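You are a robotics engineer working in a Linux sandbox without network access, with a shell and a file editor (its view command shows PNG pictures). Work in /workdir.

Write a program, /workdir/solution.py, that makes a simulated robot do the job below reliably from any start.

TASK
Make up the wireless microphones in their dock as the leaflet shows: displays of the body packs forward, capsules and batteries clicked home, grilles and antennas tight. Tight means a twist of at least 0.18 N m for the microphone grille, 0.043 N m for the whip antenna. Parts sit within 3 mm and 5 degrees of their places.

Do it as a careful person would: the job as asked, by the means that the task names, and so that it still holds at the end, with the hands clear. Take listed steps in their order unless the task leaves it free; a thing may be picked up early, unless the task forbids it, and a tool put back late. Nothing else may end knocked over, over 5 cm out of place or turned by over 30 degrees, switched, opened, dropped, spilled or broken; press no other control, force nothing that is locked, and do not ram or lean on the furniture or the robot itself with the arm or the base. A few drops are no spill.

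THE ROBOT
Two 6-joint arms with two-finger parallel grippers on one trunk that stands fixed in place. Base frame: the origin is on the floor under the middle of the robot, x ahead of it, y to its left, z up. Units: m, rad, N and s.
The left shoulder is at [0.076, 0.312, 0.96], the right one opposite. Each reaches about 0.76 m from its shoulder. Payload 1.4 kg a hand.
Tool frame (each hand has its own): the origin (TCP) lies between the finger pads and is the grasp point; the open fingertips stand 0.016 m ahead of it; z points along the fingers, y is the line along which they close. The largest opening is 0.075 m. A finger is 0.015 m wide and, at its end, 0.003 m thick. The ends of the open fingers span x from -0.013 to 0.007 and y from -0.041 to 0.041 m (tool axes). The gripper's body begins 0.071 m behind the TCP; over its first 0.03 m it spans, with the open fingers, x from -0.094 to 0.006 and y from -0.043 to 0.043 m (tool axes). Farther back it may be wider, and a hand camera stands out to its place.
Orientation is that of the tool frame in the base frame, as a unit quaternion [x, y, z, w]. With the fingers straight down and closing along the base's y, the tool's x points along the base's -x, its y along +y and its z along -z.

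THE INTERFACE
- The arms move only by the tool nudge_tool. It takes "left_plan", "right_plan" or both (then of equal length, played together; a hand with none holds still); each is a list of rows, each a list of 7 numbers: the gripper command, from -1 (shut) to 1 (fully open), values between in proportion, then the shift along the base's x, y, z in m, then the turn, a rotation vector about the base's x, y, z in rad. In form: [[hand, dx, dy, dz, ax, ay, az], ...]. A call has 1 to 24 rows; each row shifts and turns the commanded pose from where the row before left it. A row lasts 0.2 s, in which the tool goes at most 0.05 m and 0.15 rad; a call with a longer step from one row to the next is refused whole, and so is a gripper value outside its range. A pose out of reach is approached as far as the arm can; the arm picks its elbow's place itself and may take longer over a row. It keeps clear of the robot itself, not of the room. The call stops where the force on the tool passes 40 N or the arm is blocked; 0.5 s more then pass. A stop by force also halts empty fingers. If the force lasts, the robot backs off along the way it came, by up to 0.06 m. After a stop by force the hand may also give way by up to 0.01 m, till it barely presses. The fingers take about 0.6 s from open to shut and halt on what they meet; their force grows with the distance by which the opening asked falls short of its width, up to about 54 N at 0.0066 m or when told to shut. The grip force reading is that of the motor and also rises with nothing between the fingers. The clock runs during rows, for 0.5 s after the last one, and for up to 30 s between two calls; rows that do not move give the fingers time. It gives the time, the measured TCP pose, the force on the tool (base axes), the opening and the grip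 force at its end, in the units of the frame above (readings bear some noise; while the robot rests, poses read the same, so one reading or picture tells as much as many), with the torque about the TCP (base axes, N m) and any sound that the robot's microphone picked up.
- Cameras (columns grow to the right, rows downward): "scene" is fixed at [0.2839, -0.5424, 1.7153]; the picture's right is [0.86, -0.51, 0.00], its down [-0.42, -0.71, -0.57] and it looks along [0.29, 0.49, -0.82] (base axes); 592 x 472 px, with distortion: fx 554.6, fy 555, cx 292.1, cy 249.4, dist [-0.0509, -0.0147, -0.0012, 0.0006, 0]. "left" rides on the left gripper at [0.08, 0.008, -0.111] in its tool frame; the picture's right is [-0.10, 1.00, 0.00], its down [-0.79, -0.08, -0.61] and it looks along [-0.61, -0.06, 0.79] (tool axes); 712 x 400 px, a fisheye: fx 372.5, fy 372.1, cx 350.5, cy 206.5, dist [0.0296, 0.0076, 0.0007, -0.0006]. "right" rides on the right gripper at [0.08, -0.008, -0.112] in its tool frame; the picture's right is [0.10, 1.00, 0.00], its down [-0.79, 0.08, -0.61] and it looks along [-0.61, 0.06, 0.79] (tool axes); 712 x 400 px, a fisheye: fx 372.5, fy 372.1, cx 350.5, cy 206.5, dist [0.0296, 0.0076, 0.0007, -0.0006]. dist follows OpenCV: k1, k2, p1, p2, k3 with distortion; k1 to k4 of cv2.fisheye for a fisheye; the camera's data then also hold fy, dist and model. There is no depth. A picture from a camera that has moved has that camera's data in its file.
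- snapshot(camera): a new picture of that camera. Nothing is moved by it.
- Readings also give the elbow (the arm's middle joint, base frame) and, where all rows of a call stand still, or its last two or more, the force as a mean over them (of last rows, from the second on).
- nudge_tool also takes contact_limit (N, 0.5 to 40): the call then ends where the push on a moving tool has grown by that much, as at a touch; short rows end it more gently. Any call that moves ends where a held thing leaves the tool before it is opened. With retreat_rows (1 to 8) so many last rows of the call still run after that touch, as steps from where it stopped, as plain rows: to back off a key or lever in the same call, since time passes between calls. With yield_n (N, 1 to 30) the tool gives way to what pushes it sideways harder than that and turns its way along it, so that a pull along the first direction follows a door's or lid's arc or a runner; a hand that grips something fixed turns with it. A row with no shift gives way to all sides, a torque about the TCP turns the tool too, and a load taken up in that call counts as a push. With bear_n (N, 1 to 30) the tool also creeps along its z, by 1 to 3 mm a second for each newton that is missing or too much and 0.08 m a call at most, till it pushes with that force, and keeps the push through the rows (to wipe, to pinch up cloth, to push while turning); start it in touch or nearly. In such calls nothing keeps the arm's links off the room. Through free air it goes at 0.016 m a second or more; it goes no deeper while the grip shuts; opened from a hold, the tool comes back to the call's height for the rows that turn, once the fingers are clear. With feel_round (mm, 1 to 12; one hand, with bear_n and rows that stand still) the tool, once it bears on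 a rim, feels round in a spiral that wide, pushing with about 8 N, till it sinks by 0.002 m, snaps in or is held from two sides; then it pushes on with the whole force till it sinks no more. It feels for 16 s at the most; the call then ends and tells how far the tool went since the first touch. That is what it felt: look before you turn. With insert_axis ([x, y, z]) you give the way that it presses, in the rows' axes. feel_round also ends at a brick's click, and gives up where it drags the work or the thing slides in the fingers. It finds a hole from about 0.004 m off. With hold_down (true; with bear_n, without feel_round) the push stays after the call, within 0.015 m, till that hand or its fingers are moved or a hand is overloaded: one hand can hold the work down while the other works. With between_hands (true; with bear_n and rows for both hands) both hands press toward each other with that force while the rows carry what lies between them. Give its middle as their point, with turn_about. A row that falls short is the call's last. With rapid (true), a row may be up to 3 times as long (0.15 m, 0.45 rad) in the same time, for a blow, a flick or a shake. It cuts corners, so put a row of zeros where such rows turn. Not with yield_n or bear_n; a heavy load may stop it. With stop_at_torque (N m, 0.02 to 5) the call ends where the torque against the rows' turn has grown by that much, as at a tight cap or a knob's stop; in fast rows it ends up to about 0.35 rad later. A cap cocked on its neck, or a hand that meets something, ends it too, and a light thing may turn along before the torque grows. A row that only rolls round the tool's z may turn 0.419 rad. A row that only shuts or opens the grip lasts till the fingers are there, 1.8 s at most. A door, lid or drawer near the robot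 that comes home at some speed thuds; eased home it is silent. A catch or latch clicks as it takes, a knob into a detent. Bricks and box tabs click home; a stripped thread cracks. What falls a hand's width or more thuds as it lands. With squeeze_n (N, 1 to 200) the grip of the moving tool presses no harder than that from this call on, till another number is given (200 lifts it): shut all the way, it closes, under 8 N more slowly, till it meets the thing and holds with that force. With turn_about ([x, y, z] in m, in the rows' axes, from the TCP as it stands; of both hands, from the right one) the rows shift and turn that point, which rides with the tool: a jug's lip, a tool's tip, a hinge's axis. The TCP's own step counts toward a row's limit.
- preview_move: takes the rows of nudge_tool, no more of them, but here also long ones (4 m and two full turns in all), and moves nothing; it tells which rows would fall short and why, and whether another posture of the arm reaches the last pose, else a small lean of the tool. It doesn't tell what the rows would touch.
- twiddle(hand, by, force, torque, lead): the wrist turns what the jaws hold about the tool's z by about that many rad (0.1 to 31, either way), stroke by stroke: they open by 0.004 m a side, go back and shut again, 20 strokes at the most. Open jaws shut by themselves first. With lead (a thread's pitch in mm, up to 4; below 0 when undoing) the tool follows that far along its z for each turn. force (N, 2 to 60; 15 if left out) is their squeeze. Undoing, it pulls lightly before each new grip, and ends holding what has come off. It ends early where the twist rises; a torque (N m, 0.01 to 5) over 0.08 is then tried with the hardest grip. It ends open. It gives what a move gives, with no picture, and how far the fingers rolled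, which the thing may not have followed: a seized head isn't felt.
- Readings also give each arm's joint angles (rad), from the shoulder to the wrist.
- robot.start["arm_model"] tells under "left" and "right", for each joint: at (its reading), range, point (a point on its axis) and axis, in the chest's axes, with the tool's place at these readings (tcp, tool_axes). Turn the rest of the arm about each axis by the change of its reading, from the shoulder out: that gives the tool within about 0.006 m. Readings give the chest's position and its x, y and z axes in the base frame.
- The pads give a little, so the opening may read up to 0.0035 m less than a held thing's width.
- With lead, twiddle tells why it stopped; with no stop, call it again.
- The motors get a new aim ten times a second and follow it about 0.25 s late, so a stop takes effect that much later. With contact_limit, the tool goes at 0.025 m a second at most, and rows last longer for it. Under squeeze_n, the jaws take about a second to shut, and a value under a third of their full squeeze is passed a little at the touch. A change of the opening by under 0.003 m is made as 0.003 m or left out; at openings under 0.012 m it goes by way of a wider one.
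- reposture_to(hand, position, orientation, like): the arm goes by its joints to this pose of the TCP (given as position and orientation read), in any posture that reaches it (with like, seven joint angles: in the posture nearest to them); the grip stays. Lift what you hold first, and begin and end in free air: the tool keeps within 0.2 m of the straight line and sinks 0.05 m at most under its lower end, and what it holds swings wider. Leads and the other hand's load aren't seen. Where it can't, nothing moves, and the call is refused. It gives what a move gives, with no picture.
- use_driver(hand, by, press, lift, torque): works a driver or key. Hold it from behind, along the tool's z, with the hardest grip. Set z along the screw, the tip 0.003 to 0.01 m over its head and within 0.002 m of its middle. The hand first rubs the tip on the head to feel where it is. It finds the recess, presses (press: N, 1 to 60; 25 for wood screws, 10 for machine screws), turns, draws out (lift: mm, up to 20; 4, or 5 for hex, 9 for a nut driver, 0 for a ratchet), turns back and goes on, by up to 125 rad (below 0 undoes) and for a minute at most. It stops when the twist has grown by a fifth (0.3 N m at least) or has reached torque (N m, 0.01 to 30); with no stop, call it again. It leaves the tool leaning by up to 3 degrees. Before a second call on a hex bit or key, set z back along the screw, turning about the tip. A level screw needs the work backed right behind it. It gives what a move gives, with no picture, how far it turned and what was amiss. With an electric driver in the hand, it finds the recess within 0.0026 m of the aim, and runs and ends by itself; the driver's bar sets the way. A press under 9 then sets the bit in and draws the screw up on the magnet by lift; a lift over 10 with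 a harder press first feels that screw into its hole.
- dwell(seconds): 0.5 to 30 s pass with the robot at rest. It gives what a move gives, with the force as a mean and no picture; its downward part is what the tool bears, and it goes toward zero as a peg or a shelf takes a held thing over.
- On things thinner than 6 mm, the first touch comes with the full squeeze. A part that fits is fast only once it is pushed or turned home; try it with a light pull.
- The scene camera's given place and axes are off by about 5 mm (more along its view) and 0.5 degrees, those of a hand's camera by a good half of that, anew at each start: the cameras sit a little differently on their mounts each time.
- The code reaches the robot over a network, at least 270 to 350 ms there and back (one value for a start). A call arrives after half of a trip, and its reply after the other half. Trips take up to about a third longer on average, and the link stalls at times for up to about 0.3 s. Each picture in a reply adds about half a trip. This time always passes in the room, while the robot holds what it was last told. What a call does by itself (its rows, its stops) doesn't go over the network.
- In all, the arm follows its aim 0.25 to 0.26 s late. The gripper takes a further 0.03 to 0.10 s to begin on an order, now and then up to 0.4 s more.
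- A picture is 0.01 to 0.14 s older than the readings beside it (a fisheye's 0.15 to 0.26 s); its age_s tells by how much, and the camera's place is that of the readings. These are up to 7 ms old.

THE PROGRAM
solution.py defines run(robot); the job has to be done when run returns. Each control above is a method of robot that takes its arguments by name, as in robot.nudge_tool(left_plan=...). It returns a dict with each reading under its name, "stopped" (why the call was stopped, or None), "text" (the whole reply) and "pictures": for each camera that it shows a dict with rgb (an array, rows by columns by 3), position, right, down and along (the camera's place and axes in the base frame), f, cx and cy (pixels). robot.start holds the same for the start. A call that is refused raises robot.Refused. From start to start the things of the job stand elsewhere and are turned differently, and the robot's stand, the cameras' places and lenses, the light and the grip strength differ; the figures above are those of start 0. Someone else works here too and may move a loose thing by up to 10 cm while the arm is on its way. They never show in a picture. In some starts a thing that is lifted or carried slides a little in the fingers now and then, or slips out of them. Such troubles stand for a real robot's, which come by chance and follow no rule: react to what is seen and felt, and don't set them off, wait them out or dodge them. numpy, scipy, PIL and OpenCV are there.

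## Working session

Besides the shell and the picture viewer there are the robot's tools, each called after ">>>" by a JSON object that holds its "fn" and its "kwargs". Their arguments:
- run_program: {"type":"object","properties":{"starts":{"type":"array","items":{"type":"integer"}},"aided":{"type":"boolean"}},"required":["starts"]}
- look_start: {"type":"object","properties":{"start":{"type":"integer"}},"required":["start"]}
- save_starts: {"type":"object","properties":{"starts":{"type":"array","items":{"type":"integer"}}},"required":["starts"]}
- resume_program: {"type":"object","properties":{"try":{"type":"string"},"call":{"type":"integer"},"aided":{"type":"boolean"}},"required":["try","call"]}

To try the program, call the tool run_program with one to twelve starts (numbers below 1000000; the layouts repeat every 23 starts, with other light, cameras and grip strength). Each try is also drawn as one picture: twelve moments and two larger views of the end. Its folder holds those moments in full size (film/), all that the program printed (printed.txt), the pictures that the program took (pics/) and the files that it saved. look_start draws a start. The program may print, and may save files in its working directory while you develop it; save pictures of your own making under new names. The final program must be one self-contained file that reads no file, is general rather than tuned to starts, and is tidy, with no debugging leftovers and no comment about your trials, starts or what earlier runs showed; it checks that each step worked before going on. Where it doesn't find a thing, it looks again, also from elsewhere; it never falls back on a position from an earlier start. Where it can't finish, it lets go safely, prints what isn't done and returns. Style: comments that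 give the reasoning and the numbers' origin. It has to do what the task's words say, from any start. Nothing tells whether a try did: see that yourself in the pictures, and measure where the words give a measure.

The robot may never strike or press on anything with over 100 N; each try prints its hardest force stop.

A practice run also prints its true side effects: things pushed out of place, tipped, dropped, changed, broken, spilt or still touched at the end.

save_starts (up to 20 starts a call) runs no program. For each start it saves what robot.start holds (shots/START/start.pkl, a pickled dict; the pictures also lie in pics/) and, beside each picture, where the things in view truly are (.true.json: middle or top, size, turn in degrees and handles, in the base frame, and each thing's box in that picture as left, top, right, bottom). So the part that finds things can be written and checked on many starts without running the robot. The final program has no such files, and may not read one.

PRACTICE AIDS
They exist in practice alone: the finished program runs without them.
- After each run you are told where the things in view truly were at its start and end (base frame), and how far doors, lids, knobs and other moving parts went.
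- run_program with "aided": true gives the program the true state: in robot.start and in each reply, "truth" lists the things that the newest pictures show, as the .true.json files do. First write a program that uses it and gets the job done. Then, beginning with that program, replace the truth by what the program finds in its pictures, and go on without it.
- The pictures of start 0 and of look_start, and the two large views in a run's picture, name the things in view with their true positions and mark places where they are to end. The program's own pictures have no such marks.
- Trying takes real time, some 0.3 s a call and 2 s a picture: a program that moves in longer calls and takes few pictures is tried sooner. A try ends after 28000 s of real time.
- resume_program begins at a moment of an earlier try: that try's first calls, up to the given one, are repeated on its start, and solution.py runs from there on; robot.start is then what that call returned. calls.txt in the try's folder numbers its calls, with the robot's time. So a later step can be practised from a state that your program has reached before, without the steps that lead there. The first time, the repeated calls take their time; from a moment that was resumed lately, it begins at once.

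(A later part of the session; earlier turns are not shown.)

View /workdir/view/a.png

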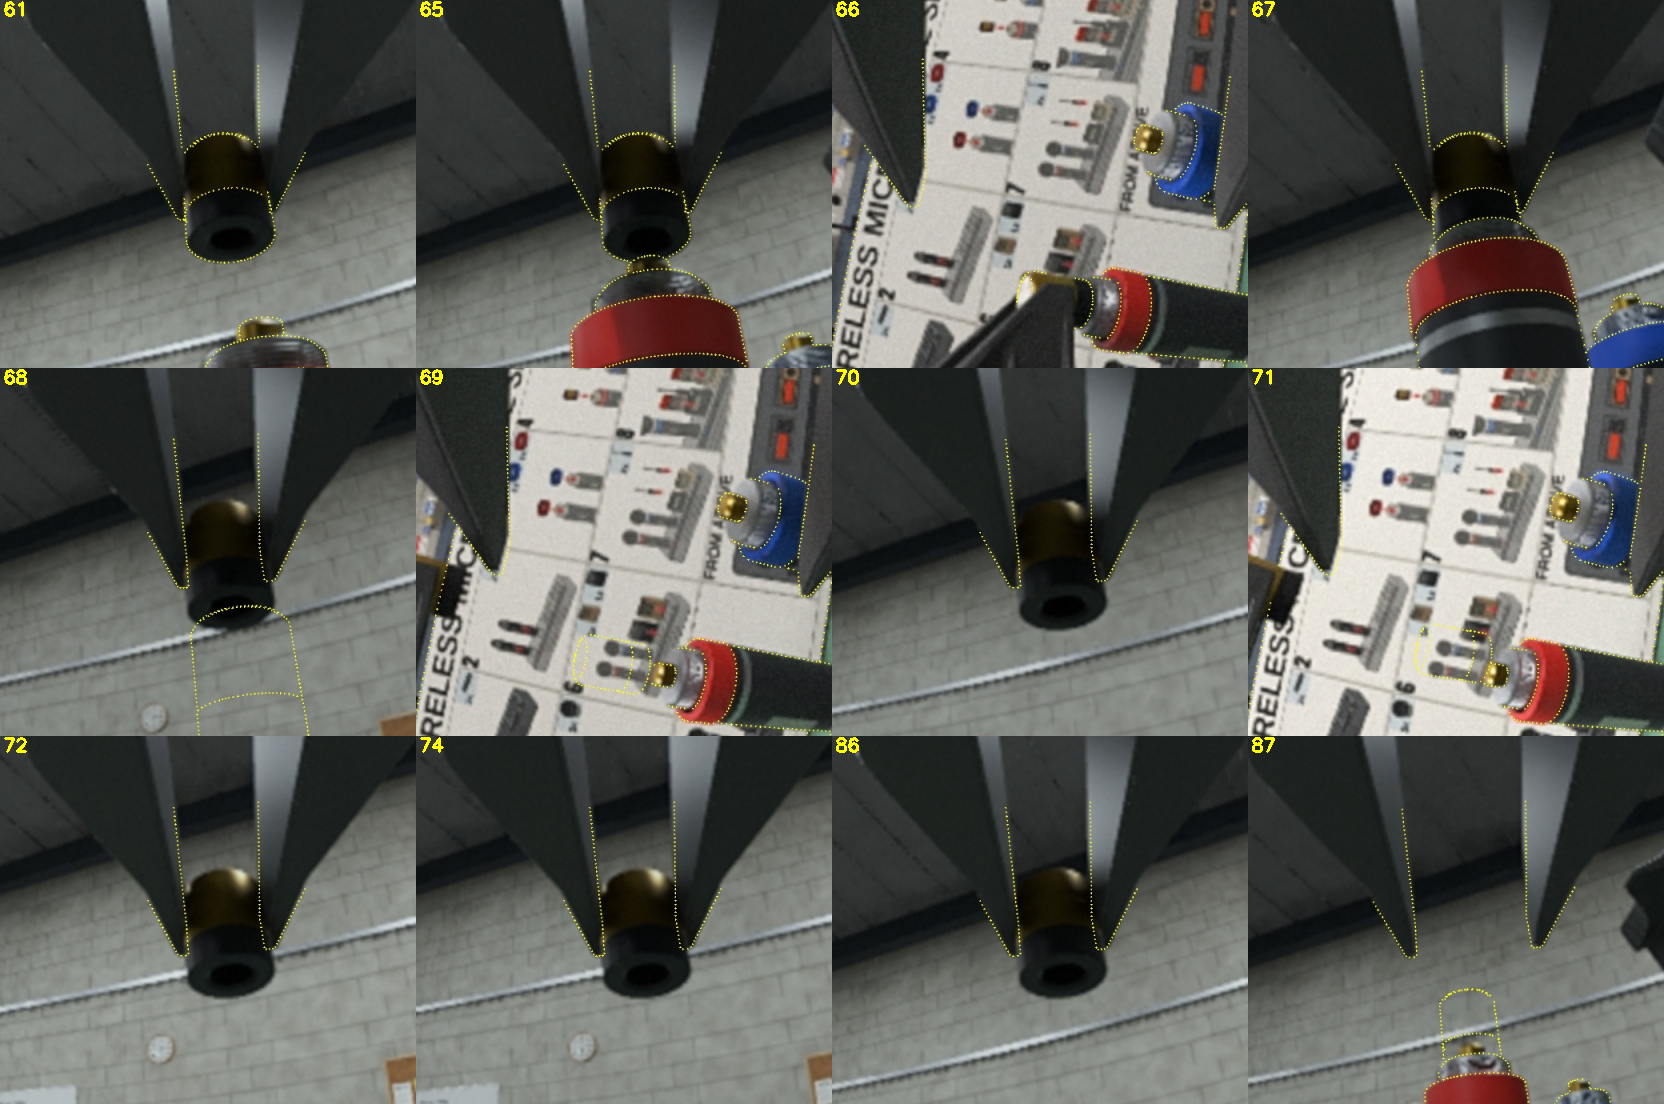

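```bash
cd /workdir && cat src/e_sight.py
```

```text
# ----------------------------------------------------------------------------
# What lies where, as seen
# ----------------------------------------------------------------------------
# The robot's shelf, column, mast and turntables, measured in the scene pictures.
TRUNK = Shape('trunk', [brick((-80, 160), (-470, 470), (850, 900), HAND_COLOUR), tube(90, 0, 860, HAND_COLOUR),
                        tube(35, 900, 1500, HAND_COLOUR, at=(-20, 0))]
              + [tube(40, 900, 1000, HAND_COLOUR, at=base[:2] / MM) for base in BASE.values()])
# The leaflet is an A3 card that leans back by 28 degrees over a flat foot; its face looks along -y.
PAPER = (200, 197, 188)
LEAFLET = Shape('leaflet', [Solid([(x, y + back, z) for x in (-210, 210) for y, z in ((0, 0), (140, 263)) for back in (0, 2)],
                                  PAPER, tapered=True), brick((-210, 210), (0, 193), (0, 1), PAPER)], mottled=True)
LARGE = [LEAFLET, DOCK, HOLDER]
STOCK = LARGE + [RED_RING, BLUE_RING, BLACK_PACK, BEIGE_PACK] + 2 * [HANDLE, CAPSULE, GRILLE, ANTENNA, BATTERY]

RESTING = spread_of((1.0, 1.0, 0.05), (0.05, 0.05, 1.0))  # on the table: free only to slide and turn
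REACH, CELL = 0.76, 0.01
CELLS = np.stack(np.meshgrid(np.arange(0, 1.2, CELL), np.arange(-1, 1, CELL), TABLE_Z), -1)[:, :, 0]


def reach_to(points):
    """How far points are, in plan, from the nearer arm's turntable."""
    return np.hypot(points[..., 0] - BASE['left'][0], np.abs(points[..., 1]) - BASE['left'][1])


def steep(view, thing):
    return angle_between(view.eye - thing.middle, UP) < 68 * DEG


class Thing(Frame):
    def __init__(self, estimate, shape):
        super().__init__(estimate, None, np.eye(4), RESTING, shape)
        self.name, self.seat = shape.name, None
        self.freedom, self.pivot = RESTING, None
        self.grain = np.inf  # of the last picture in which its colours were matched; inf while its pose is in doubt
        self.fell = False
        self.slide = None  # the spread by which it may slide in a hand or a seat

    def rest_on(self, parent, local, freedom, pivot=None):
        """Set the pose, with the spread by which the thing can move there."""
        self.freedom, self.pivot = freedom, pivot
        self.put(parent, local, freedom, pivot)

    def move_to(self, T):
        self.origin = self.origin @ inverse(self.T) @ T

    def shake(self, share):
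        """Allow for a move by this share of its freedom. However often it is shaken, a seat keeps its part about its axis."""
        if self.seat and self.parent:
            keep = np.sqrt(max(1 - share ** 2, 0))
            self.estimate.fade(self.slot, np.array([keep, keep, 1, keep, keep, keep]), 0)
        self.loosen(share * self.freedom, self.pivot)

    def jolt(self, share):
        """A push on a part may have shifted all that it sits on."""
        self.shake(share)
        if isinstance(self.parent, Thing):
            self.parent.jolt(share)

    def rides_on(self, frame):
        return self.parent is frame or (isinstance(self.parent, Thing) and self.parent.rides_on(frame))

    @property
    def loose(self):
        return self.parent is None or self.parent.shape is HOLDER

    @property
    def root(self):
        """The loose thing that carries this one."""
        return self if self.loose or not isinstance(self.parent, Thing) else self.parent.root

    @property
    def middle(self):
        return place(self.T, self.shape.centre)


class Sight:
    def __init__(self, robot):
        self.robot, self.estimate, self.rng = robot, Estimate(), np.random.default_rng(0)
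        self.arms = [Arm(robot, side, self.estimate) for side in BASE]
        self.arms[0].partner, self.arms[1].partner = self.arms[::-1]
        self.fingers = {arm: [Frame(self.estimate, arm, np.eye(4), spread_of(0.2, 0.1), f) for f in FINGERS]
                        for arm in self.arms}
        self.scene = Frame(self.estimate, None, camera_pose(robot.start['pictures']['scene']), spread_of(6, 0.5))
        self.things, self.lost = [], [Thing(self.estimate, shape) for shape in STOCK]
        # Cells of the table that were seen with nothing on them: ever, and in the present search.
        self.bare, self.searched = np.zeros((2,) + CELLS.shape[:2], bool)

    def all(self, shape):
        return [thing for thing in self.things if thing.shape is shape]

    def forget(self, thing):
        if thing in self.things:
            self.things.remove(thing)
            self.lost.append(thing)
        self.searched[:] = False

    def in_view(self, view, thing):
        corners = thing.shape.centre + thing.shape.size / 2 * np.array([[0, 0, 0], *np.eye(3), *-np.eye(3)])
        return view.shows(view.project(place(thing.T, corners))).any()

    def look(self, arm=None):
        """Take a picture with an arm's camera, else the scene camera, and bring all that is known up to date.

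        Gives (edge length, share found) for each thing in view.
        """
        name, camera = (arm.side, arm.camera) if arm else ('scene', self.scene)
        picture = self.robot.snapshot(camera=name)['pictures'][name]
        if arm:
            arm.set_read(camera_pose(picture) @ inverse(arm.mount))  # the same reading with more digits
            for frame, sign in zip(self.fingers[arm], (-1, 1)):
                frame.put(arm, shift(0, sign * arm.width / 2, 0), spread_of((0.2, 0.6, 0.2), 0.1))
        view = self.view = View(picture, camera.T)
        canvas, things = Canvas(view), [thing for thing in self.things if self.in_view(view, thing)]
        for thing in things:
            thing.shake(0.12)
        seen = self.align(canvas, camera, things)
        if seen is None:
            return {}
        self.chart(canvas)
        for thing in {t.root for t in things if t.root.loose}:
            length, share = np.array([seen[t] for t in things if t.root is thing]).T
            if length @ (0.4 - share) > 3:
                thing.grain = np.inf
        # Edges only polish a pose. Colours tell where a thing has gone, or which way round it lies, so they
        # are asked again when its edges fit poorly or it shows far larger than before, but not at a grazing angle.
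        doubted = [t for t in things if t.loose and seen[t][0] > 5 and steep(view, t)
                   and (seen[t][1] < 0.6 or max(view.grain(t.middle), 0.008 * t.shape.radius) < 0.85 * t.grain)]
        if (doubted or self.lost) and self.bare.sum() > 100:
            seen.update(self.fit(view, camera, self.find(canvas, camera, doubted, seen)))
        return {thing: seen[thing] for thing in self.things if thing in seen}

    def align(self, canvas, camera, things):
        """Fit the estimate to a picture; gives None if that can't be used.

        Where most edges are missed, the hand may be farther from its readings than was allowed for. That is tried too.
        """
        estimate, arm, trials = self.estimate, camera.parent, []
        x, cov = estimate.x, estimate.cov
        for doubt in (0, 1, 2) if arm else (0,):
            estimate.x, estimate.cov = x.copy(), cov.copy()
            canvas.view.T = camera.T
            if doubt:
                estimate.loosen(arm.play, doubt * spread_of(2.5, 0.8))
            usable = self.register(canvas, camera, things)
            seen = self.fit(canvas.view, camera, things + self.fingers.get(arm, [])) if usable else None
            length, share = np.array([(20, 0.7 * usable)] + [seen[t] for t in things if usable and not t.rides_on(arm or camera)]).T
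            trials.append((np.average(share, weights=length) - 0.08 * bool(doubt), seen, estimate.x, estimate.cov))
            if trials[-1][0] > 0.6:
                break
        _, seen, estimate.x, estimate.cov = max(trials, key=lambda trial: trial[0])
        if len(trials) > 1: print('   align', np.array([t[0] for t in trials]) * 100, estimate.x[arm.play] * 1e3)  # DEV
        canvas.view.T = camera.T
        return seen

    def pin(self, view, camera, thing, pixel, noise):
        """Take it that a thing's middle is seen at this pixel."""
        view.T = camera.T
        H = view.rates(thing.middle[None])[0] @ (thing.rates() - camera.rates())
        self.estimate.observe(H, H @ self.estimate.x + pixel - view.project(thing.middle), [noise] * 2)
        view.T = camera.T

    def register(self, canvas, camera, things):
        """Where the picture may be off by more than edges can bridge, first bring the things onto their colours.

        Such errors are mostly the camera's, so they shift all things together in a few ways. These are searched.
        Gives whether the picture can be used: one that shows only scraps of what is known would fit anywhere.
        """
        view, seeing = canvas.view, camera.rates()
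        things = [t for t in things if not t.rides_on(camera.parent or camera) and view.shows(view.project(t.middle))]
        if not things:
            return True
        values, vectors = np.linalg.eigh(self.estimate.cov)
        twists = [(t.rates() - seeing) @ vectors * np.sqrt(np.maximum(values, 0)) for t in things]
        middles = np.array([t.middle for t in things])
        ways, sizes, modes = np.linalg.svd(np.vstack(view.rates(middles) @ twists), full_matrices=False)
        doubt = np.median(np.linalg.norm((ways * sizes).reshape(len(things), -1), axis=1))  # pixels
        if doubt < 7:
            return True
        self.hide_robot(canvas, camera)
        dabs = [[a[0] for a in canvas.dabs(t.shape, t.T[None], 60)[:3]] + [swatches(t.shape)[3][:60]] for t in things]
        points, area, distance, tints = map(np.concatenate, zip(*dabs))
        pixels, owner = view.project(points), np.repeat(np.arange(len(things)), 60)
        shifts = view.rates(points) @ (twists @ modes[:6].T)[owner]
        area *= render(view.eye, unit(points - view.eye), [(t.shape, t.T) for t in things])[2] == owner
        # Small things pin a picture as well as large ones do.
        area /= np.sqrt(np.bincount(owner, area) + 50)[owner]
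        mottled = np.array([t.shape.mottled for t in things])[owner]

        def rate(tries):
            at, in_picture = canvas.under(pixels + np.einsum('ndk,...k->...nd', shifts, tries))
            shown = area * in_picture * (distance < canvas.depth[at])
            return shown * canvas.gain(at, misfit(canvas.tints[at], tints), mottled), shown

        tries, best = self.rng.normal(size=(1500, shifts.shape[2])), None
        for step in (0.5, 0.3, 0.15, 0.08, 0.04):
            order = np.argsort(0.5 * np.sum(tries ** 2, 1) - in_batches(lambda some: rate(some)[0].sum(1), 100, tries))
            best = tries[order[0]]
            tries = np.vstack([best, np.repeat(tries[order[:20]], 25, 0) + step * self.rng.normal(size=(500, len(best)))])
        gains, shown = rate(best)
        matched = np.bincount(owner, gains) > 0.3 * np.bincount(owner, area) + 0.1
        print('   register %.0f of %.0f, %d of %d, doubt %.0f' % (gains.sum(), shown.sum(), matched.sum(), len(things), doubt))  # DEV
        if gains.sum() < max(0.4 * shown.sum(), 1.6 * doubt):
            return doubt < 14
        pixels = view.project(middles) + (ways[:, :6] * sizes[:6] @ best).reshape(-1, 2)
        for k in np.nonzero(matched)[0]:
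            self.pin(view, camera, things[k], pixels[k], 3 + 0.1 * things[k].shape.radius / view.grain(middles[k]))
        return True

    def screens(self, view, frames):
        """All the other bodies that may hide these frames."""
        screens = [(t.shape, t.T) for t in self.things if t not in frames and self.in_view(view, t)] + [(TRUNK, np.eye(4))]
        for arm in self.arms:
            screens += arm.bodies()[:1] if self.fingers[arm][0] in frames else arm.bodies()
        return screens

    def fit(self, view, camera, frames):
        """Fit the estimate to the picture's edges.

        A thing that fits poorly may have been nudged or caught on a wrong edge, so it gets a second try with
        more play. Whatever still isn't where it should be is left out, and the rest fitted again.
        """
        estimate, seen, retried = self.estimate, {}, False
        start, screens = estimate.x.copy(), self.screens(view, frames)
        while frames:
            cov, length, agreed = fit_edges(view, camera, frames, screens)
            seen.update(zip(frames, zip(length, agreed)))
            poor = [f for f in frames if isinstance(f, Thing) and seen[f][0] > 15 and seen[f][1] < 0.6]
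            wrong = [f for f in frames if seen[f][0] > 0 and seen[f][1] < 0.45]
            if not wrong and (retried or not poor):
                estimate.cov = cov
                break
            estimate.x = start.copy()
            if poor and not retried:
                for thing in poor:
                    thing.shake(2.5)
            else:
                screens += [(f.shape, f.T) for f in wrong]
                frames = [f for f in frames if f not in wrong]
            retried = True
        view.T = camera.T
        return seen

    def chart(self, canvas):
        """Note the cells of the table that show its colour."""
        at, in_picture = canvas.under(canvas.view.project(CELLS))
        green = (in_picture & (canvas.table[at] < 4)).astype(np.uint8)
        self.searched |= cv2.morphologyEx(green, cv2.MORPH_OPEN, np.ones((3, 3))) > 0
        self.bare |= self.searched

    def hide_robot(self, canvas, camera):
        if canvas.depth.min() > 0:
            for arm in self.arms:
                own = arm.camera is camera
                hand = [canvas.covered(*body)[0] for body in arm.bodies()]
                links = [canvas.within(centre, radius + 0.01) for centre, radius in zip(*arm.balls())]
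                canvas.blank(np.concatenate(hand + links[11 * own:]), 8)
            canvas.blank(canvas.covered(TRUNK, np.eye(4))[0], 6)

    def guesses(self, canvas, thing, outline):
        """Likely poses of a thing, as (odds, pose, parent). One that isn't lost is sought only round its place."""
        shape, near = thing.shape, np.inf if thing in self.lost else thing.shape.radius

        def allowed(xy):
            reached = reach_to(xy) < REACH + 2 * shape.radius
            return reached & inside(outline, xy, -0.05) & (np.linalg.norm(xy - thing.middle[:2], axis=1) < near)

        # Antennas come in their holder, and only batteries come on any of their faces.
        rests = RESTS.get(shape, [UPRIGHT]) + FALLS.get(shape, []) * (thing.fell or shape is BATTERY)
        guesses = [(1.0 if rest is rests[0] else 0.8, T, None) for rest in rests if thing.fell or shape is not ANTENNA
                   for T in canvas.search(shape, rest, allowed, self.rng)]
        for holder in self.all(HOLDER) if shape is ANTENNA else []:
            holes = holder.T @ ANTENNA_HOLES
            guesses += [(1.5, T, holder) for T in holes[allowed(holes[:, :2, 3])]]
        return guesses

    def offers(self, canvas, thing, guesses):
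        """The guesses that the colours bear out, with their evidence."""
        shape, offers = thing.shape, []
        ratings = canvas.rate(shape, np.reshape([T for _, T, _ in guesses], (-1, 4, 4)))
        for (odds, T, parent), rating in zip(guesses, map(Rating._make, zip(*ratings))):
            # Much of the tall leaflet stands against the floor, where nothing can be told.
            if (rating.shown > (0.25 if shape is LEAFLET else 0.5) and rating.match > (0.45 if shape.mottled else 0.6)
                    and rating.evidence > max(0.2 * rating.size, 10)):
                offers.append((odds * rating.evidence, odds, T, parent))
        return sorted(offers, key=lambda offer: -offer[0])

    def polish(self, canvas, thing, offers):
        """Of these offers, turned and slid, the one whose edges and colours agree best: (pose, parent) or None.

        The pose that the thing has had so far competes too, and has to be clearly beaten.
        """
        shape, screens, trials = thing.shape, self.screens(canvas.view, [thing]), []

        def attempt(odds, T, parent):
            play = spread_of(0.4, 0.7) if parent else RESTING * 4 + np.array([1, 1, 0, 0, 0, 0]) * 0.02 * shape.radius
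            T, _, agreed = fit_alone(canvas.view, shape, T, play, screens)
            trials.append((odds * agreed * canvas.rate(shape, T[None]).evidence[0], odds, T, parent, agreed))

        for _, odds, T, parent in offers:
            middle = place(T, shape.centre)
            upright = shape in ROUND and T[2, 2] ** 2 > 0.9
            for angle in [0] if upright else [0, np.pi] + [k * np.pi + a for k in (0, 1) for a in (-0.4, 0.4)] * (shape not in ROUND):
                attempt(odds, shift(middle) @ rot_z(angle) @ shift(-middle) @ T, parent)
        if thing in self.things:
            attempt(1.1 * offers[0][1], thing.T, thing.parent)
        # Long edges agree however far a thing is slid along them.
        _, odds, T, parent, _ = max(trials, key=lambda trial: trial[0])
        if shape in (DOCK, HOLDER, HANDLE):
            for step in (-0.3, -0.17, -0.08, 0.08, 0.17, 0.3):
                attempt(odds, shift(step * shape.radius * unit(T[:3, shape.size.argmax()] * [1, 1, 0])) @ T, parent)
        return next(((T, parent) for _, _, T, parent, agreed in sorted(trials, key=lambda trial: -trial[0])
                     if agreed > 0.55 and canvas.stands_free(shape, T) > 0.7), None)

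    def retrace(self, arm, thing, share):
        """Seek, in the last picture, a thing that has slid in its seat or in the hand by more than edges can bridge.

        Its present pose, with that `share` of its edges found, has to be clearly beaten. Gives the share afterwards.
        """
        view, shape, parent = self.view, thing.shape, thing.parent
        slides = thing.slide * self.rng.standard_t(4, (2000, 6))
        if parent in self.arms:
            slides[:, :3] -= self.rng.uniform(-0.003, 0.035, (2000, 1)) * parent.T[2, :3] * [1, 0, 1]  # mostly it sinks
        about = shift(place(thing.local, shape.centre) if thing.pivot is None else thing.pivot)
        poses = parent.T @ about @ np.array([small_move(d) for d in slides]) @ inverse(about) @ thing.local
        canvas, screens, trials = Canvas(view), self.screens(view, [thing]), []
        for body in screens:
            at, depth = canvas.covered(*body)
            canvas.depth.flat[at] = depth
        evidence, pixels = canvas.outlined(shape, thing.T, poses), view.project(place(poses, shape.skin[::10]))
        while len(trials) < 10 and evidence.max() > -np.inf:
            best = evidence.argmax()
            T, length, agreed = fit_alone(view, shape, poses[best], spread_of(1.0, 2.5), screens)
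            trials.append((T, length, agreed, agreed + canvas.outlined(shape, T, T[None])[0]))
            evidence[np.abs(pixels - pixels[best]).max((1, 2)) < 6] = -np.inf
        T, length, agreed, merit = max(trials, key=lambda trial: trial[3] * np.sqrt(trial[1]))
        print('   retrace', thing.name, '%.2f -> %.2f (%.2f)' % (share, agreed, merit - share - canvas.outlined(shape, thing.T, thing.T[None])[0]), gap(inverse(parent.T) @ T, thing.local) * 1e3)  # DEV
        if length < 8 or agreed < 0.45 or merit < share + canvas.outlined(shape, thing.T, thing.T[None])[0] + 0.25:
            return share
        slide = gap(inverse(parent.T) @ T, thing.origin) * (thing.slide > 0)
        thing.rest_on(parent, moved(thing.origin, slide), thing.freedom, thing.pivot)
        thing.loosen(0.3 * thing.slide, thing.pivot)
        return self.fit(view, arm.camera, [t for t in self.things if self.in_view(view, t)] + self.fingers[arm])[thing][1]

    def find(self, canvas, camera, doubted, seen):
        """Look for lost and doubted things. Gives those that got a new pose.

        The thing with most evidence goes first and takes its pixels from the others.
        """
        view, outline, found = canvas.view, CELLS[self.bare][:, :2], []
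        self.hide_robot(canvas, camera)
        canvas.keep_to(outline)
        for thing in self.things:
            if thing not in doubted:
                canvas.paint(thing.shape, thing.T)
        for thing in list(doubted):
            rating = canvas.rate(thing.shape, thing.T[None])
            if rating.shown > 0.5 and (rating.bare > 0.5 or (rating.shown > 0.85 and seen[thing][1] < 0.4)):
                doubted.remove(thing)
                self.forget(thing)
            # A part of a long thing would fit as well farther along it.
            elif rating.shown < (0.85 if thing.shape is DOCK or (thing.shape in LARGE and seen[thing][1] > 0.6) else 0.5):
                doubted.remove(thing)
                canvas.paint(thing.shape, thing.T)
                if rating.bare > 0.12 and rating.size > 1000:
                    print('   bare', thing.name, rating)  # DEV
                    thing.grain = np.inf
        for large in (True, False):
            sought = {t: self.guesses(canvas, t, outline) for t in doubted + self.lost if (t.shape in LARGE) == large}
            while sought := {t: guesses for t, guesses in sought.items() if guesses}:
                offers = {t: self.offers(canvas, t, guesses) for t, guesses in sought.items()}
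                thing = max(offers, key=lambda t: offers[t][0][0] if offers[t] else 0)
                if not offers[thing]:
                    break
                best = [offer for offer in offers[thing][:3] if offer[0] > 0.7 * offers[thing][0][0]]
                result = self.polish(canvas, thing, best)
                if result is None:
                    sought[thing] = [guess for guess in sought[thing] if not any(guess[1] is offer[2] for offer in best)]
                    continue
                if not (thing in doubted and seen[thing][1] > 0.6
                        and same_pose(thing.shape, result[0], thing.T, MM + 2 * view.grain(thing.middle))):
                    self.settle(view, camera, thing, *result)
                    found.append(thing)
                whole = thing.shape not in LARGE or canvas.rate(thing.shape, thing.T[None]).shown > 0.85
                thing.grain = view.grain(thing.middle) if whole and steep(view, thing) else np.inf
                canvas.paint(thing.shape, thing.T)
                del sought[thing]
        return found

    def settle(self, view, camera, thing, T, parent):
        if thing in self.lost:
            self.lost.remove(thing)
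            self.things.append(thing)
        if parent:
            thing.rest_on(parent, inverse(parent.T) @ T, spread_of(0.4, 0.7), np.zeros(3))
        else:
            thing.rest_on(None, T, RESTING)
            thing.loosen(spread_of((200, 200, 0), (0, 0, 3)))
            self.pin(view, camera, thing, view.project(thing.middle), 1.5)
```

```bash
cd /workdir
for d in runs/056_start*; do echo "== $d $(grep -c retrace $d/dbg.txt)"; grep -n retrace $d/dbg.txt | python3 -c "
import sys,re
for l in sys.stdin:
    m=re.search(r'(\d\.\d\d) -> (\d\.\d\d) \((-?\d\.\d\d)\)',l)
    if float(m[3])>0.17 and float(m[2])>=.45: print(l.rstrip())
"; done; grep -n "def outlined" -A32 src/c_vision2.py
```

```text
== runs/056_start138 57
== runs/056_start146 39
610:   retrace battery 0.62 -> 0.87 (0.26) [  1.4   2.9  -0.7  85.9 -19.1  13. ]
== runs/056_start147 53
146:   retrace capsule 0.66 -> 0.67 (0.25) [  34.     0.1  -12.3   -3.2 -106.9  -15.4]
154:   retrace capsule 0.19 -> 0.48 (0.38) [ 28.1  -0.6  -9.2  -1.4  69.7 -27.1]
157:   retrace capsule 0.24 -> 0.81 (1.02) [  26.5    0.3   11.8    0.4 -325.8   -4.7]
170:   retrace capsule 0.44 -> 0.60 (0.43) [  -9.6    0.8   10.7    2.4 -104.7  -19.6]
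175:   retrace capsule 0.45 -> 0.87 (0.89) [ 11.1   0.1 -18.1   6.2  66.4 -29.8]
== runs/056_start148 58
498:   retrace beige pack 0.43 -> 0.60 (0.18) [ 0.9  0.2 -1.  -0.1  0.1  4.8]
== runs/056_start153 39
== runs/056_start154 50
120:   retrace red ring 0.83 -> 0.93 (0.24) [ -4.5  -0.4   7.    4.3 -31.3  -2.4]
== runs/056_start155 48
116:   retrace blue ring 0.73 -> 0.90 (0.23) [ -3.1   0.2   4.7  -3.5 -26.8   1.6]
167:   retrace capsule 0.62 -> 0.65 (0.22) [ -0.1  -1.7  12.8  25.7 285.6  20. ]
180:   retrace capsule 0.63 -> 0.70 (0.19) [  1.8  -0.3   6.7  14.8 220.2  13.3]
182:   retrace capsule 0.65 -> 0.76 (0.21) [  3.1  -1.3   6.   47.4 250.6  33.3]
184:   retrace capsule 0.56 -> 0.77 (0.26) [ -5.6  -0.6   6.  -28.5 -96.2 -41.9]
== runs/056_start156 37
34:   retrace handle 0.77 -> 0.83 (0.21) [  7.1  -0.8   7.7  -7.5 -68.  -15.8]
531:   retrace battery 0.55 -> 0.93 (0.66) [  0.3   0.5 -15.1   2.1  -7.2  -1.8]
558:   retrace battery 0.63 -> 0.92 (0.29) [-0.7  0.1  0.2  7.4  8.7 11. ]
== runs/056_start157 77
142:   retrace capsule 0.60 -> 0.81 (0.52) [  36.    -0.8   -8.6    0.7 -108.8  -40. ]
151:   retrace capsule 0.24 -> 0.95 (1.42) [39.4 -2.  -4.5 -3.3 66.5 18.3]
178:   retrace capsule 0.30 -> 0.46 (0.39) [ 7.5 -0.  22.4 -2.5 92.  21.7]
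596:   retrace black pack 0.48 -> 0.61 (0.20) [   3.5    1.9   18.5  -11.6 -168.2   35.3]
606:   retrace black pack 0.62 -> 0.86 (0.26) [-2.7 -0.4  2.  23.7 -9.9 25.4]
== runs/056_start158 52
587:   retrace battery 0.67 -> 0.90 (0.22) [-0.7 -0.   1.1 -1.8 -4.   5.2]
== runs/056_start159 65
162:   retrace capsule 0.14 -> 0.55 (0.51) [ -2.    0.  -24.7   0.3  13.5  -6.5]
182:   retrace capsule 0.37 -> 0.86 (0.92) [ 0.2 -0.3 16.3  7.1 92.1 -6.4]
204:   retrace capsule 0.51 -> 0.62 (0.26) [  2.6  -1.2  10.8 -11.6  -2.3  19.4]
218:   retrace capsule 0.37 -> 0.68 (0.31) [  6.7  -2.1  19.3  -8.2 236.   25.2]
220:   retrace capsule 0.40 -> 0.46 (0.24) [  1.5  -0.6   4.   -4.1 -30.1  78.5]
225:   retrace capsule 0.37 -> 0.65 (0.62) [ 28.3  -0.   -2.2   2.  -35.7   2.1]
236:   retrace capsule 0.50 -> 0.55 (0.26) [ 40.2   0.7   6.3  15.1  92.8 -14.1]
== runs/056_start160 57
88:   retrace red ring 0.62 -> 0.77 (0.18) [ -2.4   0.6   3.5 -15.3 -69.6  -7.9]
125:   retrace blue ring 0.62 -> 0.71 (0.20) [  -3.2    0.7    5.7  -14.2 -120.8   -9. ]
156:    def outlined(self, shape, T, poses):
157-        """For poses not far from T: the share of a shape's outline at which the picture changes more across than along."""
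158-        view, edges = self.view, Edges(self.view, [(shape, T)], [0], 6.0)
159-        if not len(edges.owner):
160-            return np.zeros(len(poses))
161-
162-        def share(poses):
163-            points = place(poses, edges.local)
164-            pixels = view.project(points)
165-            at, in_picture = self.under(pixels)
166-            shown = edges.weight * in_picture * (np.linalg.norm(points - view.eye, axis=2) < self.depth[at] + 2 * MM)
167-            across, along = (np.linalg.norm(view.colours(pixels + 3 * way) - view.colours(pixels - 3 * way), axis=2)
168-                             for way in (edges.normals, edges.normals[:, ::-1] * [1, -1]))
169-            return np.sum(shown * np.clip((across - along) / 25, 0, 1), 1) / (shown.sum(1) + 0.15 * edges.weight.sum())
170-
171-        return in_batches(share, 300, poses)
172-
173-    def stands_free(self, shape, T):
174-        """The share of a body's surroundings that is accounted for: it is low where the body is part of a larger one."""
175-        at = self.covered(shape, T)[0]
176-        around = self.grown(at, 5) & ~self.grown(at, 2)
177-        return np.mean(np.where(self.depth[around] == 0, 0.5, self.misfit[around] < UNEXPLAINED)) if around.any() else 0
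178-
179-    def search(self, shape, rest, allowed, rng):
180-        """The best poses, at up to six places, of a thing that rests in this way.
181-
182-        Random poses are put where pixels have the thing's colours; the best at each place breeds, ever more finely.
183-        """
184-        coarse = (slice(None, None, 2),) * 2
185-        hues, shares = np.unique(swatches(shape)[3], axis=0, return_counts=True)
186-        hopeful = np.any([self.gain(coarse, misfit(self.tints[coarse], hue)) > 0.3 for hue in hues[shares > 0.15 * shares.sum()]], 0)
187-        rows, columns = np.nonzero(hopeful & (self.depth[coarse] > 0))
188-        xy = self.view.on_level(self.view.rays(2 * np.c_[columns, rows]), TABLE_Z + place(rest, shape.centre)[2])[:, :2]
```

```bash
cd /workdir && cat dev/offline.py dev/t35.py; cat dev/dbg.py | head -150
```

```text
# offline world from a saved start
import sys,pickle,json,glob
sys.path[:0]=['dev']
def load(*extra):
    G={}
    src=''.join(open(f).read() for f in sorted(glob.glob('/workdir/src/[a-y]_*.py'))+['/workdir/dev/dbg.py',*extra])
    open('/tmp/all.py','w').write(src); exec(compile(src,'/tmp/all.py','exec'),G); G['World'].look=G['_look']; return G
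def read_log(d):
    f=open(d+'/log.pkl','rb'); out=[]
    while True:
        try: out.append(pickle.load(f))
        except (EOFError,pickle.UnpicklingError): return out[0],out[1:]
class Tape:
    """Plays a run's replies back, whatever is asked."""
    class Refused(Exception): pass
    def __init__(s,run,at=0):
        s.d=sorted(glob.glob(f'/workdir/runs/{run}*'))[-1]; s.start,log=read_log(s.d); s.log=[e for e in log if e[0]>at]
    def __getattr__(s,name):
        def call(**kw):
            if not s.log: raise SystemExit('tape ended')
            n,nm,k,r,look=s.log.pop(0)
            if nm!=name: raise SystemExit('tape diverged at %d'%n)
            return dict(r,pictures={k['camera']:pickle.load(open(f'{s.d}/ov/{look:03d}.pkl','rb'))['picture']} if nm=='snapshot' else {})
        return call
class Fake:
    class Refused(Exception): pass
    def __init__(s,n):
        s.start=pickle.load(open(f'/workdir/shots/{n}/start.pkl','rb'))
        s.truth=[t for c in ('scene','left','right') for t in json.load(open(f'/workdir/shots/{n}/pics/000_{c}.true.json'))['things']]
# python3 dev/t35.py RUN look [src dir] : replay a run up to a look and save the world before it to /tmp/w_RUN_look.pkl; then show that look with the present source
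from offline import *
import re,os,builtins
G=load(); globals().update(G); run,want=sys.argv[1],int(sys.argv[2]); d=sorted(glob.glob(f'runs/{run}*'))[-1]
start,log=read_log(d); call=next(n for n,name,kw,r,k in log if name=='snapshot' and k==want); side=next(kw['camera'] for n,name,kw,r,k in log if n==call)
if not os.path.exists(f'{d}/ck{call-1}.pkl'):
    n=max(k for f in glob.glob(d+'/ck*.pkl') for k in [int(re.search(r'ck(\d+)',f)[1])] if k<call and f'CHECKPOINT {k}\n' in open(d+'/dbg.txt').read())
    robot=Spy(Tape(run,n)); job=restore(robot,run,n); G['print']=lambda *a,**k:0; ck=G['checkpoint']; G['checkpoint']=lambda *a:0; look=World.look
    def lk(w,arm=None):
        if robot.n==call-1: raise SystemExit
        return look(w,arm)
    World.look=lk
    try: job.work()
    except SystemExit as e: assert robot.n==call-1,e
    G['LIVE']=True; os.chdir(d); ck(robot,job); os.chdir('/workdir'); G['LIVE']=False; World.look=look
G['print']=builtins.print; robot=Spy(Tape(run,call-1)); job=restore(robot,run,call-1); w=job.world; fit=Sight.fit
def f2(s,*a):
    r=fit(s,*a); builtins.print('fit',{f.shape.name:'%.0f/%.2f'%v for f,v in r.items() if v[0]>3}); return r
Sight.fit=f2; forget=Sight.forget; find=Sight.find
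def f3(s,canvas,*a): s.c=canvas; return find(s,canvas,*a)
def f4(s,t): builtins.print('forget',t.name,{k:round(float(v[0]),2) for k,v in s.c.rate(t.shape,t.T[None])._asdict().items()}); forget(s,t)
Sight.find,Sight.forget=f3,f4; LOOKS[0]=want-1; G['look_logged'](w,next((a for a in w.arms if a.side==side),None))


# ---------------- development helpers (not in the final program) ----------------
import pickle, time, os
np.set_printoptions(precision=1, suppress=True, linewidth=200)
TRUE_SHAPES = {'charging dock': DOCK, 'parts holder': HOLDER, 'microphone handle': HANDLE, 'red channel ring': RED_RING,
               'blue channel ring': BLUE_RING, 'microphone capsule': CAPSULE, 'microphone grille': GRILLE, 'whip antenna': ANTENNA,
               'slim battery': BATTERY, 'black body pack': BLACK_PACK, 'beige body pack': BEIGE_PACK, 'leaflet': LEAFLET}
def true_pose(t):
    shape = TRUE_SHAPES[t['name']]; yaw = t['yaw'] * DEG
    if shape is LEAFLET: return shift(*t['centre'][:2], TABLE_Z) @ rot_z(yaw) @ shift(0, -0.0965, 0)
    if t['tilt'] < 20:
        return shift(*t['centre'][:2], t['foot_top_z'][0]) @ rot_z(yaw) @ shift(-shape.centre[0], -shape.centre[1], 0)
    return resting(shape, RESTS[shape][0], t['centre'], yaw + {HANDLE: 90, CAPSULE: 0, BATTERY: -90, ANTENNA: 0}[shape] * DEG)
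def things_from_truth(world, truth):
    for t in truth:
        shape = TRUE_SHAPES.get(t['name'])
        if shape and not any(x.shape is shape and np.linalg.norm(x.middle[:2] - t['centre'][:2]) < .02 + .1*(x.shape is LEAFLET) for x in world.things):
            x = next(x for x in world.lost if x.shape is shape); world.lost.remove(x); world.things.append(x); x.rest_on(None, true_pose(t), RESTING)
def overlay(view, bodies, count, scale=2):
    im = cv2.resize(view.rgb, None, fx=scale, fy=scale, interpolation=cv2.INTER_CUBIC)
    e = Edges(view, bodies, range(count), 2.5)
    if len(e.owner):
        for u in (view.project(e.points(bodies)) + 0.5) * scale - 0.5:
            cv2.circle(im, (int(round(u[0] * 8)), int(round(u[1] * 8))), 5, (255, 255, 0), -1, cv2.LINE_8, 3)
    return im[::-1, ::-1] if view.fisheye else im
LIVE = not os.path.exists('NOTES.md')
class Spy:
    """Wraps the robot: logs calls."""
    def __init__(s, robot):
        s.r = robot; s.start = robot.start; s.Refused = robot.Refused; s.n = 0; s.truth = robot.start.get('truth'); s.t = 0
        if LIVE: s.f = open('log.pkl', 'wb'); pickle.dump(s.start, s.f)
    def __getattr__(s, name):
        def call(**kw):
            if LIVE and s.t > CAP[0]: raise SystemExit('time cap')
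            r = getattr(s.r, name)(**kw); s.n += 1
            if name == 'preview_move':
                if 'short by' in r['text']: print('   [%d] preview: %s' % (s.n, r['text'][:300].replace('\n', ' | ')))
                if LIVE: pickle.dump((s.n, name, kw, r, LOOKS[0] + 1), s.f)
                return r
            s.truth = r.get('truth'); s.last = r
            if name == 'snapshot': s.picture = r['pictures'][kw['camera']]
            if LIVE: pickle.dump((s.n, name, kw, {k: v for k, v in r.items() if k != 'pictures'}, LOOKS[0] + 1), s.f); s.f.flush()
            s.t = r.get('time', s.t)
            extra = [l for l in r['text'].split('\n') if 'short' in l or not l.startswith(('time', 'left', 'right', 'chest', 'taken'))]
            if name == 'nudge_tool' and (r['stopped'] or any(w in r['text'] for w in ('sound', 'short', 'heard', 'click'))): print('   [%d] %s' % (s.n, ' | '.join(extra)[:400]))
            return r
        return call
LOOKS, CAP = [0], [4600]
_look = World.look
def look_logged(self, arm=None):
    t0 = time.process_time(); before = {t: t.T for t in self.things}
    seen = _look(self, arm); LOOKS[0] += 1; k = LOOKS[0]; view = self.view; side = arm.side if arm else 'scene'
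    a = arm or self.arms[0]
    bodies = [(t.shape, t.T) for t in self.things] + a.bodies()[::-1] + a.partner.bodies()
    os.makedirs('ov' if LIVE else '/tmp/ov', exist_ok=True)
    cv2.imwrite(('ov/%03d.jpg' if LIVE else '/tmp/ov/%03d.jpg') % k, overlay(view, bodies, len(self.things) + 2)[..., ::-1])
    if LIVE: pickle.dump(dict(picture=self.robot.picture, T=view.T, bodies=[(s.name, T) for s, T in bodies], truth=self.robot.truth, width=a.width, side=side), open('ov/%03d.pkl' % k, 'wb'))
    bad = ['%s %.0f/%.2f' % (f.shape.name, n, a) for f, (n, a) in seen.items() if n > 8 and a < 0.6]
    news = ['-' + t.name for t in before if t not in self.things] + ['+' + t.name for t in self.things if t not in before] + ['~' + t.name for t in self.things if t in before and t.loose and not same_pose(t.shape, before[t], t.T, .008)]
    print('   look %d [%d] %s %.1fs' % (k, self.robot.n, side, time.process_time() - t0), 'poor:' + ', '.join(bad) if bad else '', ' '.join(news) if k > 2 else '')
    return seen
World.look = look_logged
def vs_truth(world, thing):
    c = [t for t in world.robot.truth or [] if TRUE_SHAPES.get(t['name']) is thing.shape]
    if not c: return 'no truth'
    t = min(c, key=lambda t: np.linalg.norm(t['centre'] - thing.middle))
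    return 'true %s c=%s z=%s yaw %s tilt %s; est-true %s' % (thing.name, t['centre'], t['foot_top_z'], t['yaw'], t['tilt'], (thing.middle - t['centre']) * 1e3)
def _ids(robot):
    ids = {k: v for k, v in globals().items() if isinstance(v, (Shape, Grasps, Fit)) or (isinstance(v, type) and v.__module__ == Shape.__module__)}
    ids.update({'f0': FINGERS[0], 'f1': FINGERS[1], 'robot': robot}); ids.update({'fit%d' % i: f for i, f in enumerate(FITS.values())}); return ids
def checkpoint(robot, obj):
    back = {id(v): k for k, v in _ids(robot).items()}
    class P(pickle.Pickler):
        def persistent_id(s, o): return back.get(id(o))
    obj.world.view = None; obj.looks = LOOKS[0]
    if LIVE:
        with open('ck%d.pkl' % robot.n, 'wb') as f: P(f).dump(obj)
    print('CHECKPOINT', robot.n)
def restore(robot, run, n):
    import glob; ids = _ids(robot)
    class U(pickle.Unpickler):
        def persistent_load(s, k): return ids[k]
    robot.n = n
    job = U(open(glob.glob('/workdir/runs/%s*/ck%d.pkl' % (run, n))[0], 'rb')).load(); LOOKS[0] = getattr(job, 'looks', 0)
    return job
def tr(world, *things):
    out = []
    for thing in things:
        c = [t for t in world.robot.truth or [] if TRUE_SHAPES.get(t['name']) is thing.shape]
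        t = min(c, key=lambda t: np.linalg.norm(t['centre'] - thing.middle)) if c else None
        out.append('%s(%.0f %.0f %.0f y%.0f t%.0f)' % (thing.name[:6], *np.array(t['centre']) * 1e3, t['yaw'], t['tilt']) if t else '-')
    return ' '.join(out)
import builtins
_OUT = []
def print(*a, **k):
    if not _OUT: _OUT.append(open('dbg.txt', 'w', buffering=1) if LIVE else None)
    builtins.print(*a, file=_OUT[0])
MISS = []; CHI = []
_learn = Lag.learn
def learn_logged(self, q, lean, lag, travelled):
    MISS.append(np.r_[travelled, jacobian(self.side, q)[:3] @ (self.at(q, lean) - lag) * 1e3]); return _learn(self, q, lean, lag, travelled)
Lag.learn = learn_logged
def lag_report(w):
    M = np.array(MISS); print('chi2 percentiles', np.percentile(CHI or [0], [50, 90, 97, 99, 99.8]))
    for lo, hi in ((0, .03), (.03, .3), (.3, 9)):
        m = M[(M[:, 0] >= lo) & (M[:, 0] < hi)]
        if len(m): print('moves %.2f-%.2f: n=%d rms' % (lo, hi, len(m)), np.sqrt((m[:, 1:] ** 2).mean(0)), 'max', np.abs(m[:, 1:]).max(0))
    for a in w.arms: print(a.side, a.lag.estimate.x[:24].reshape(4, 6) * 1e3)
```

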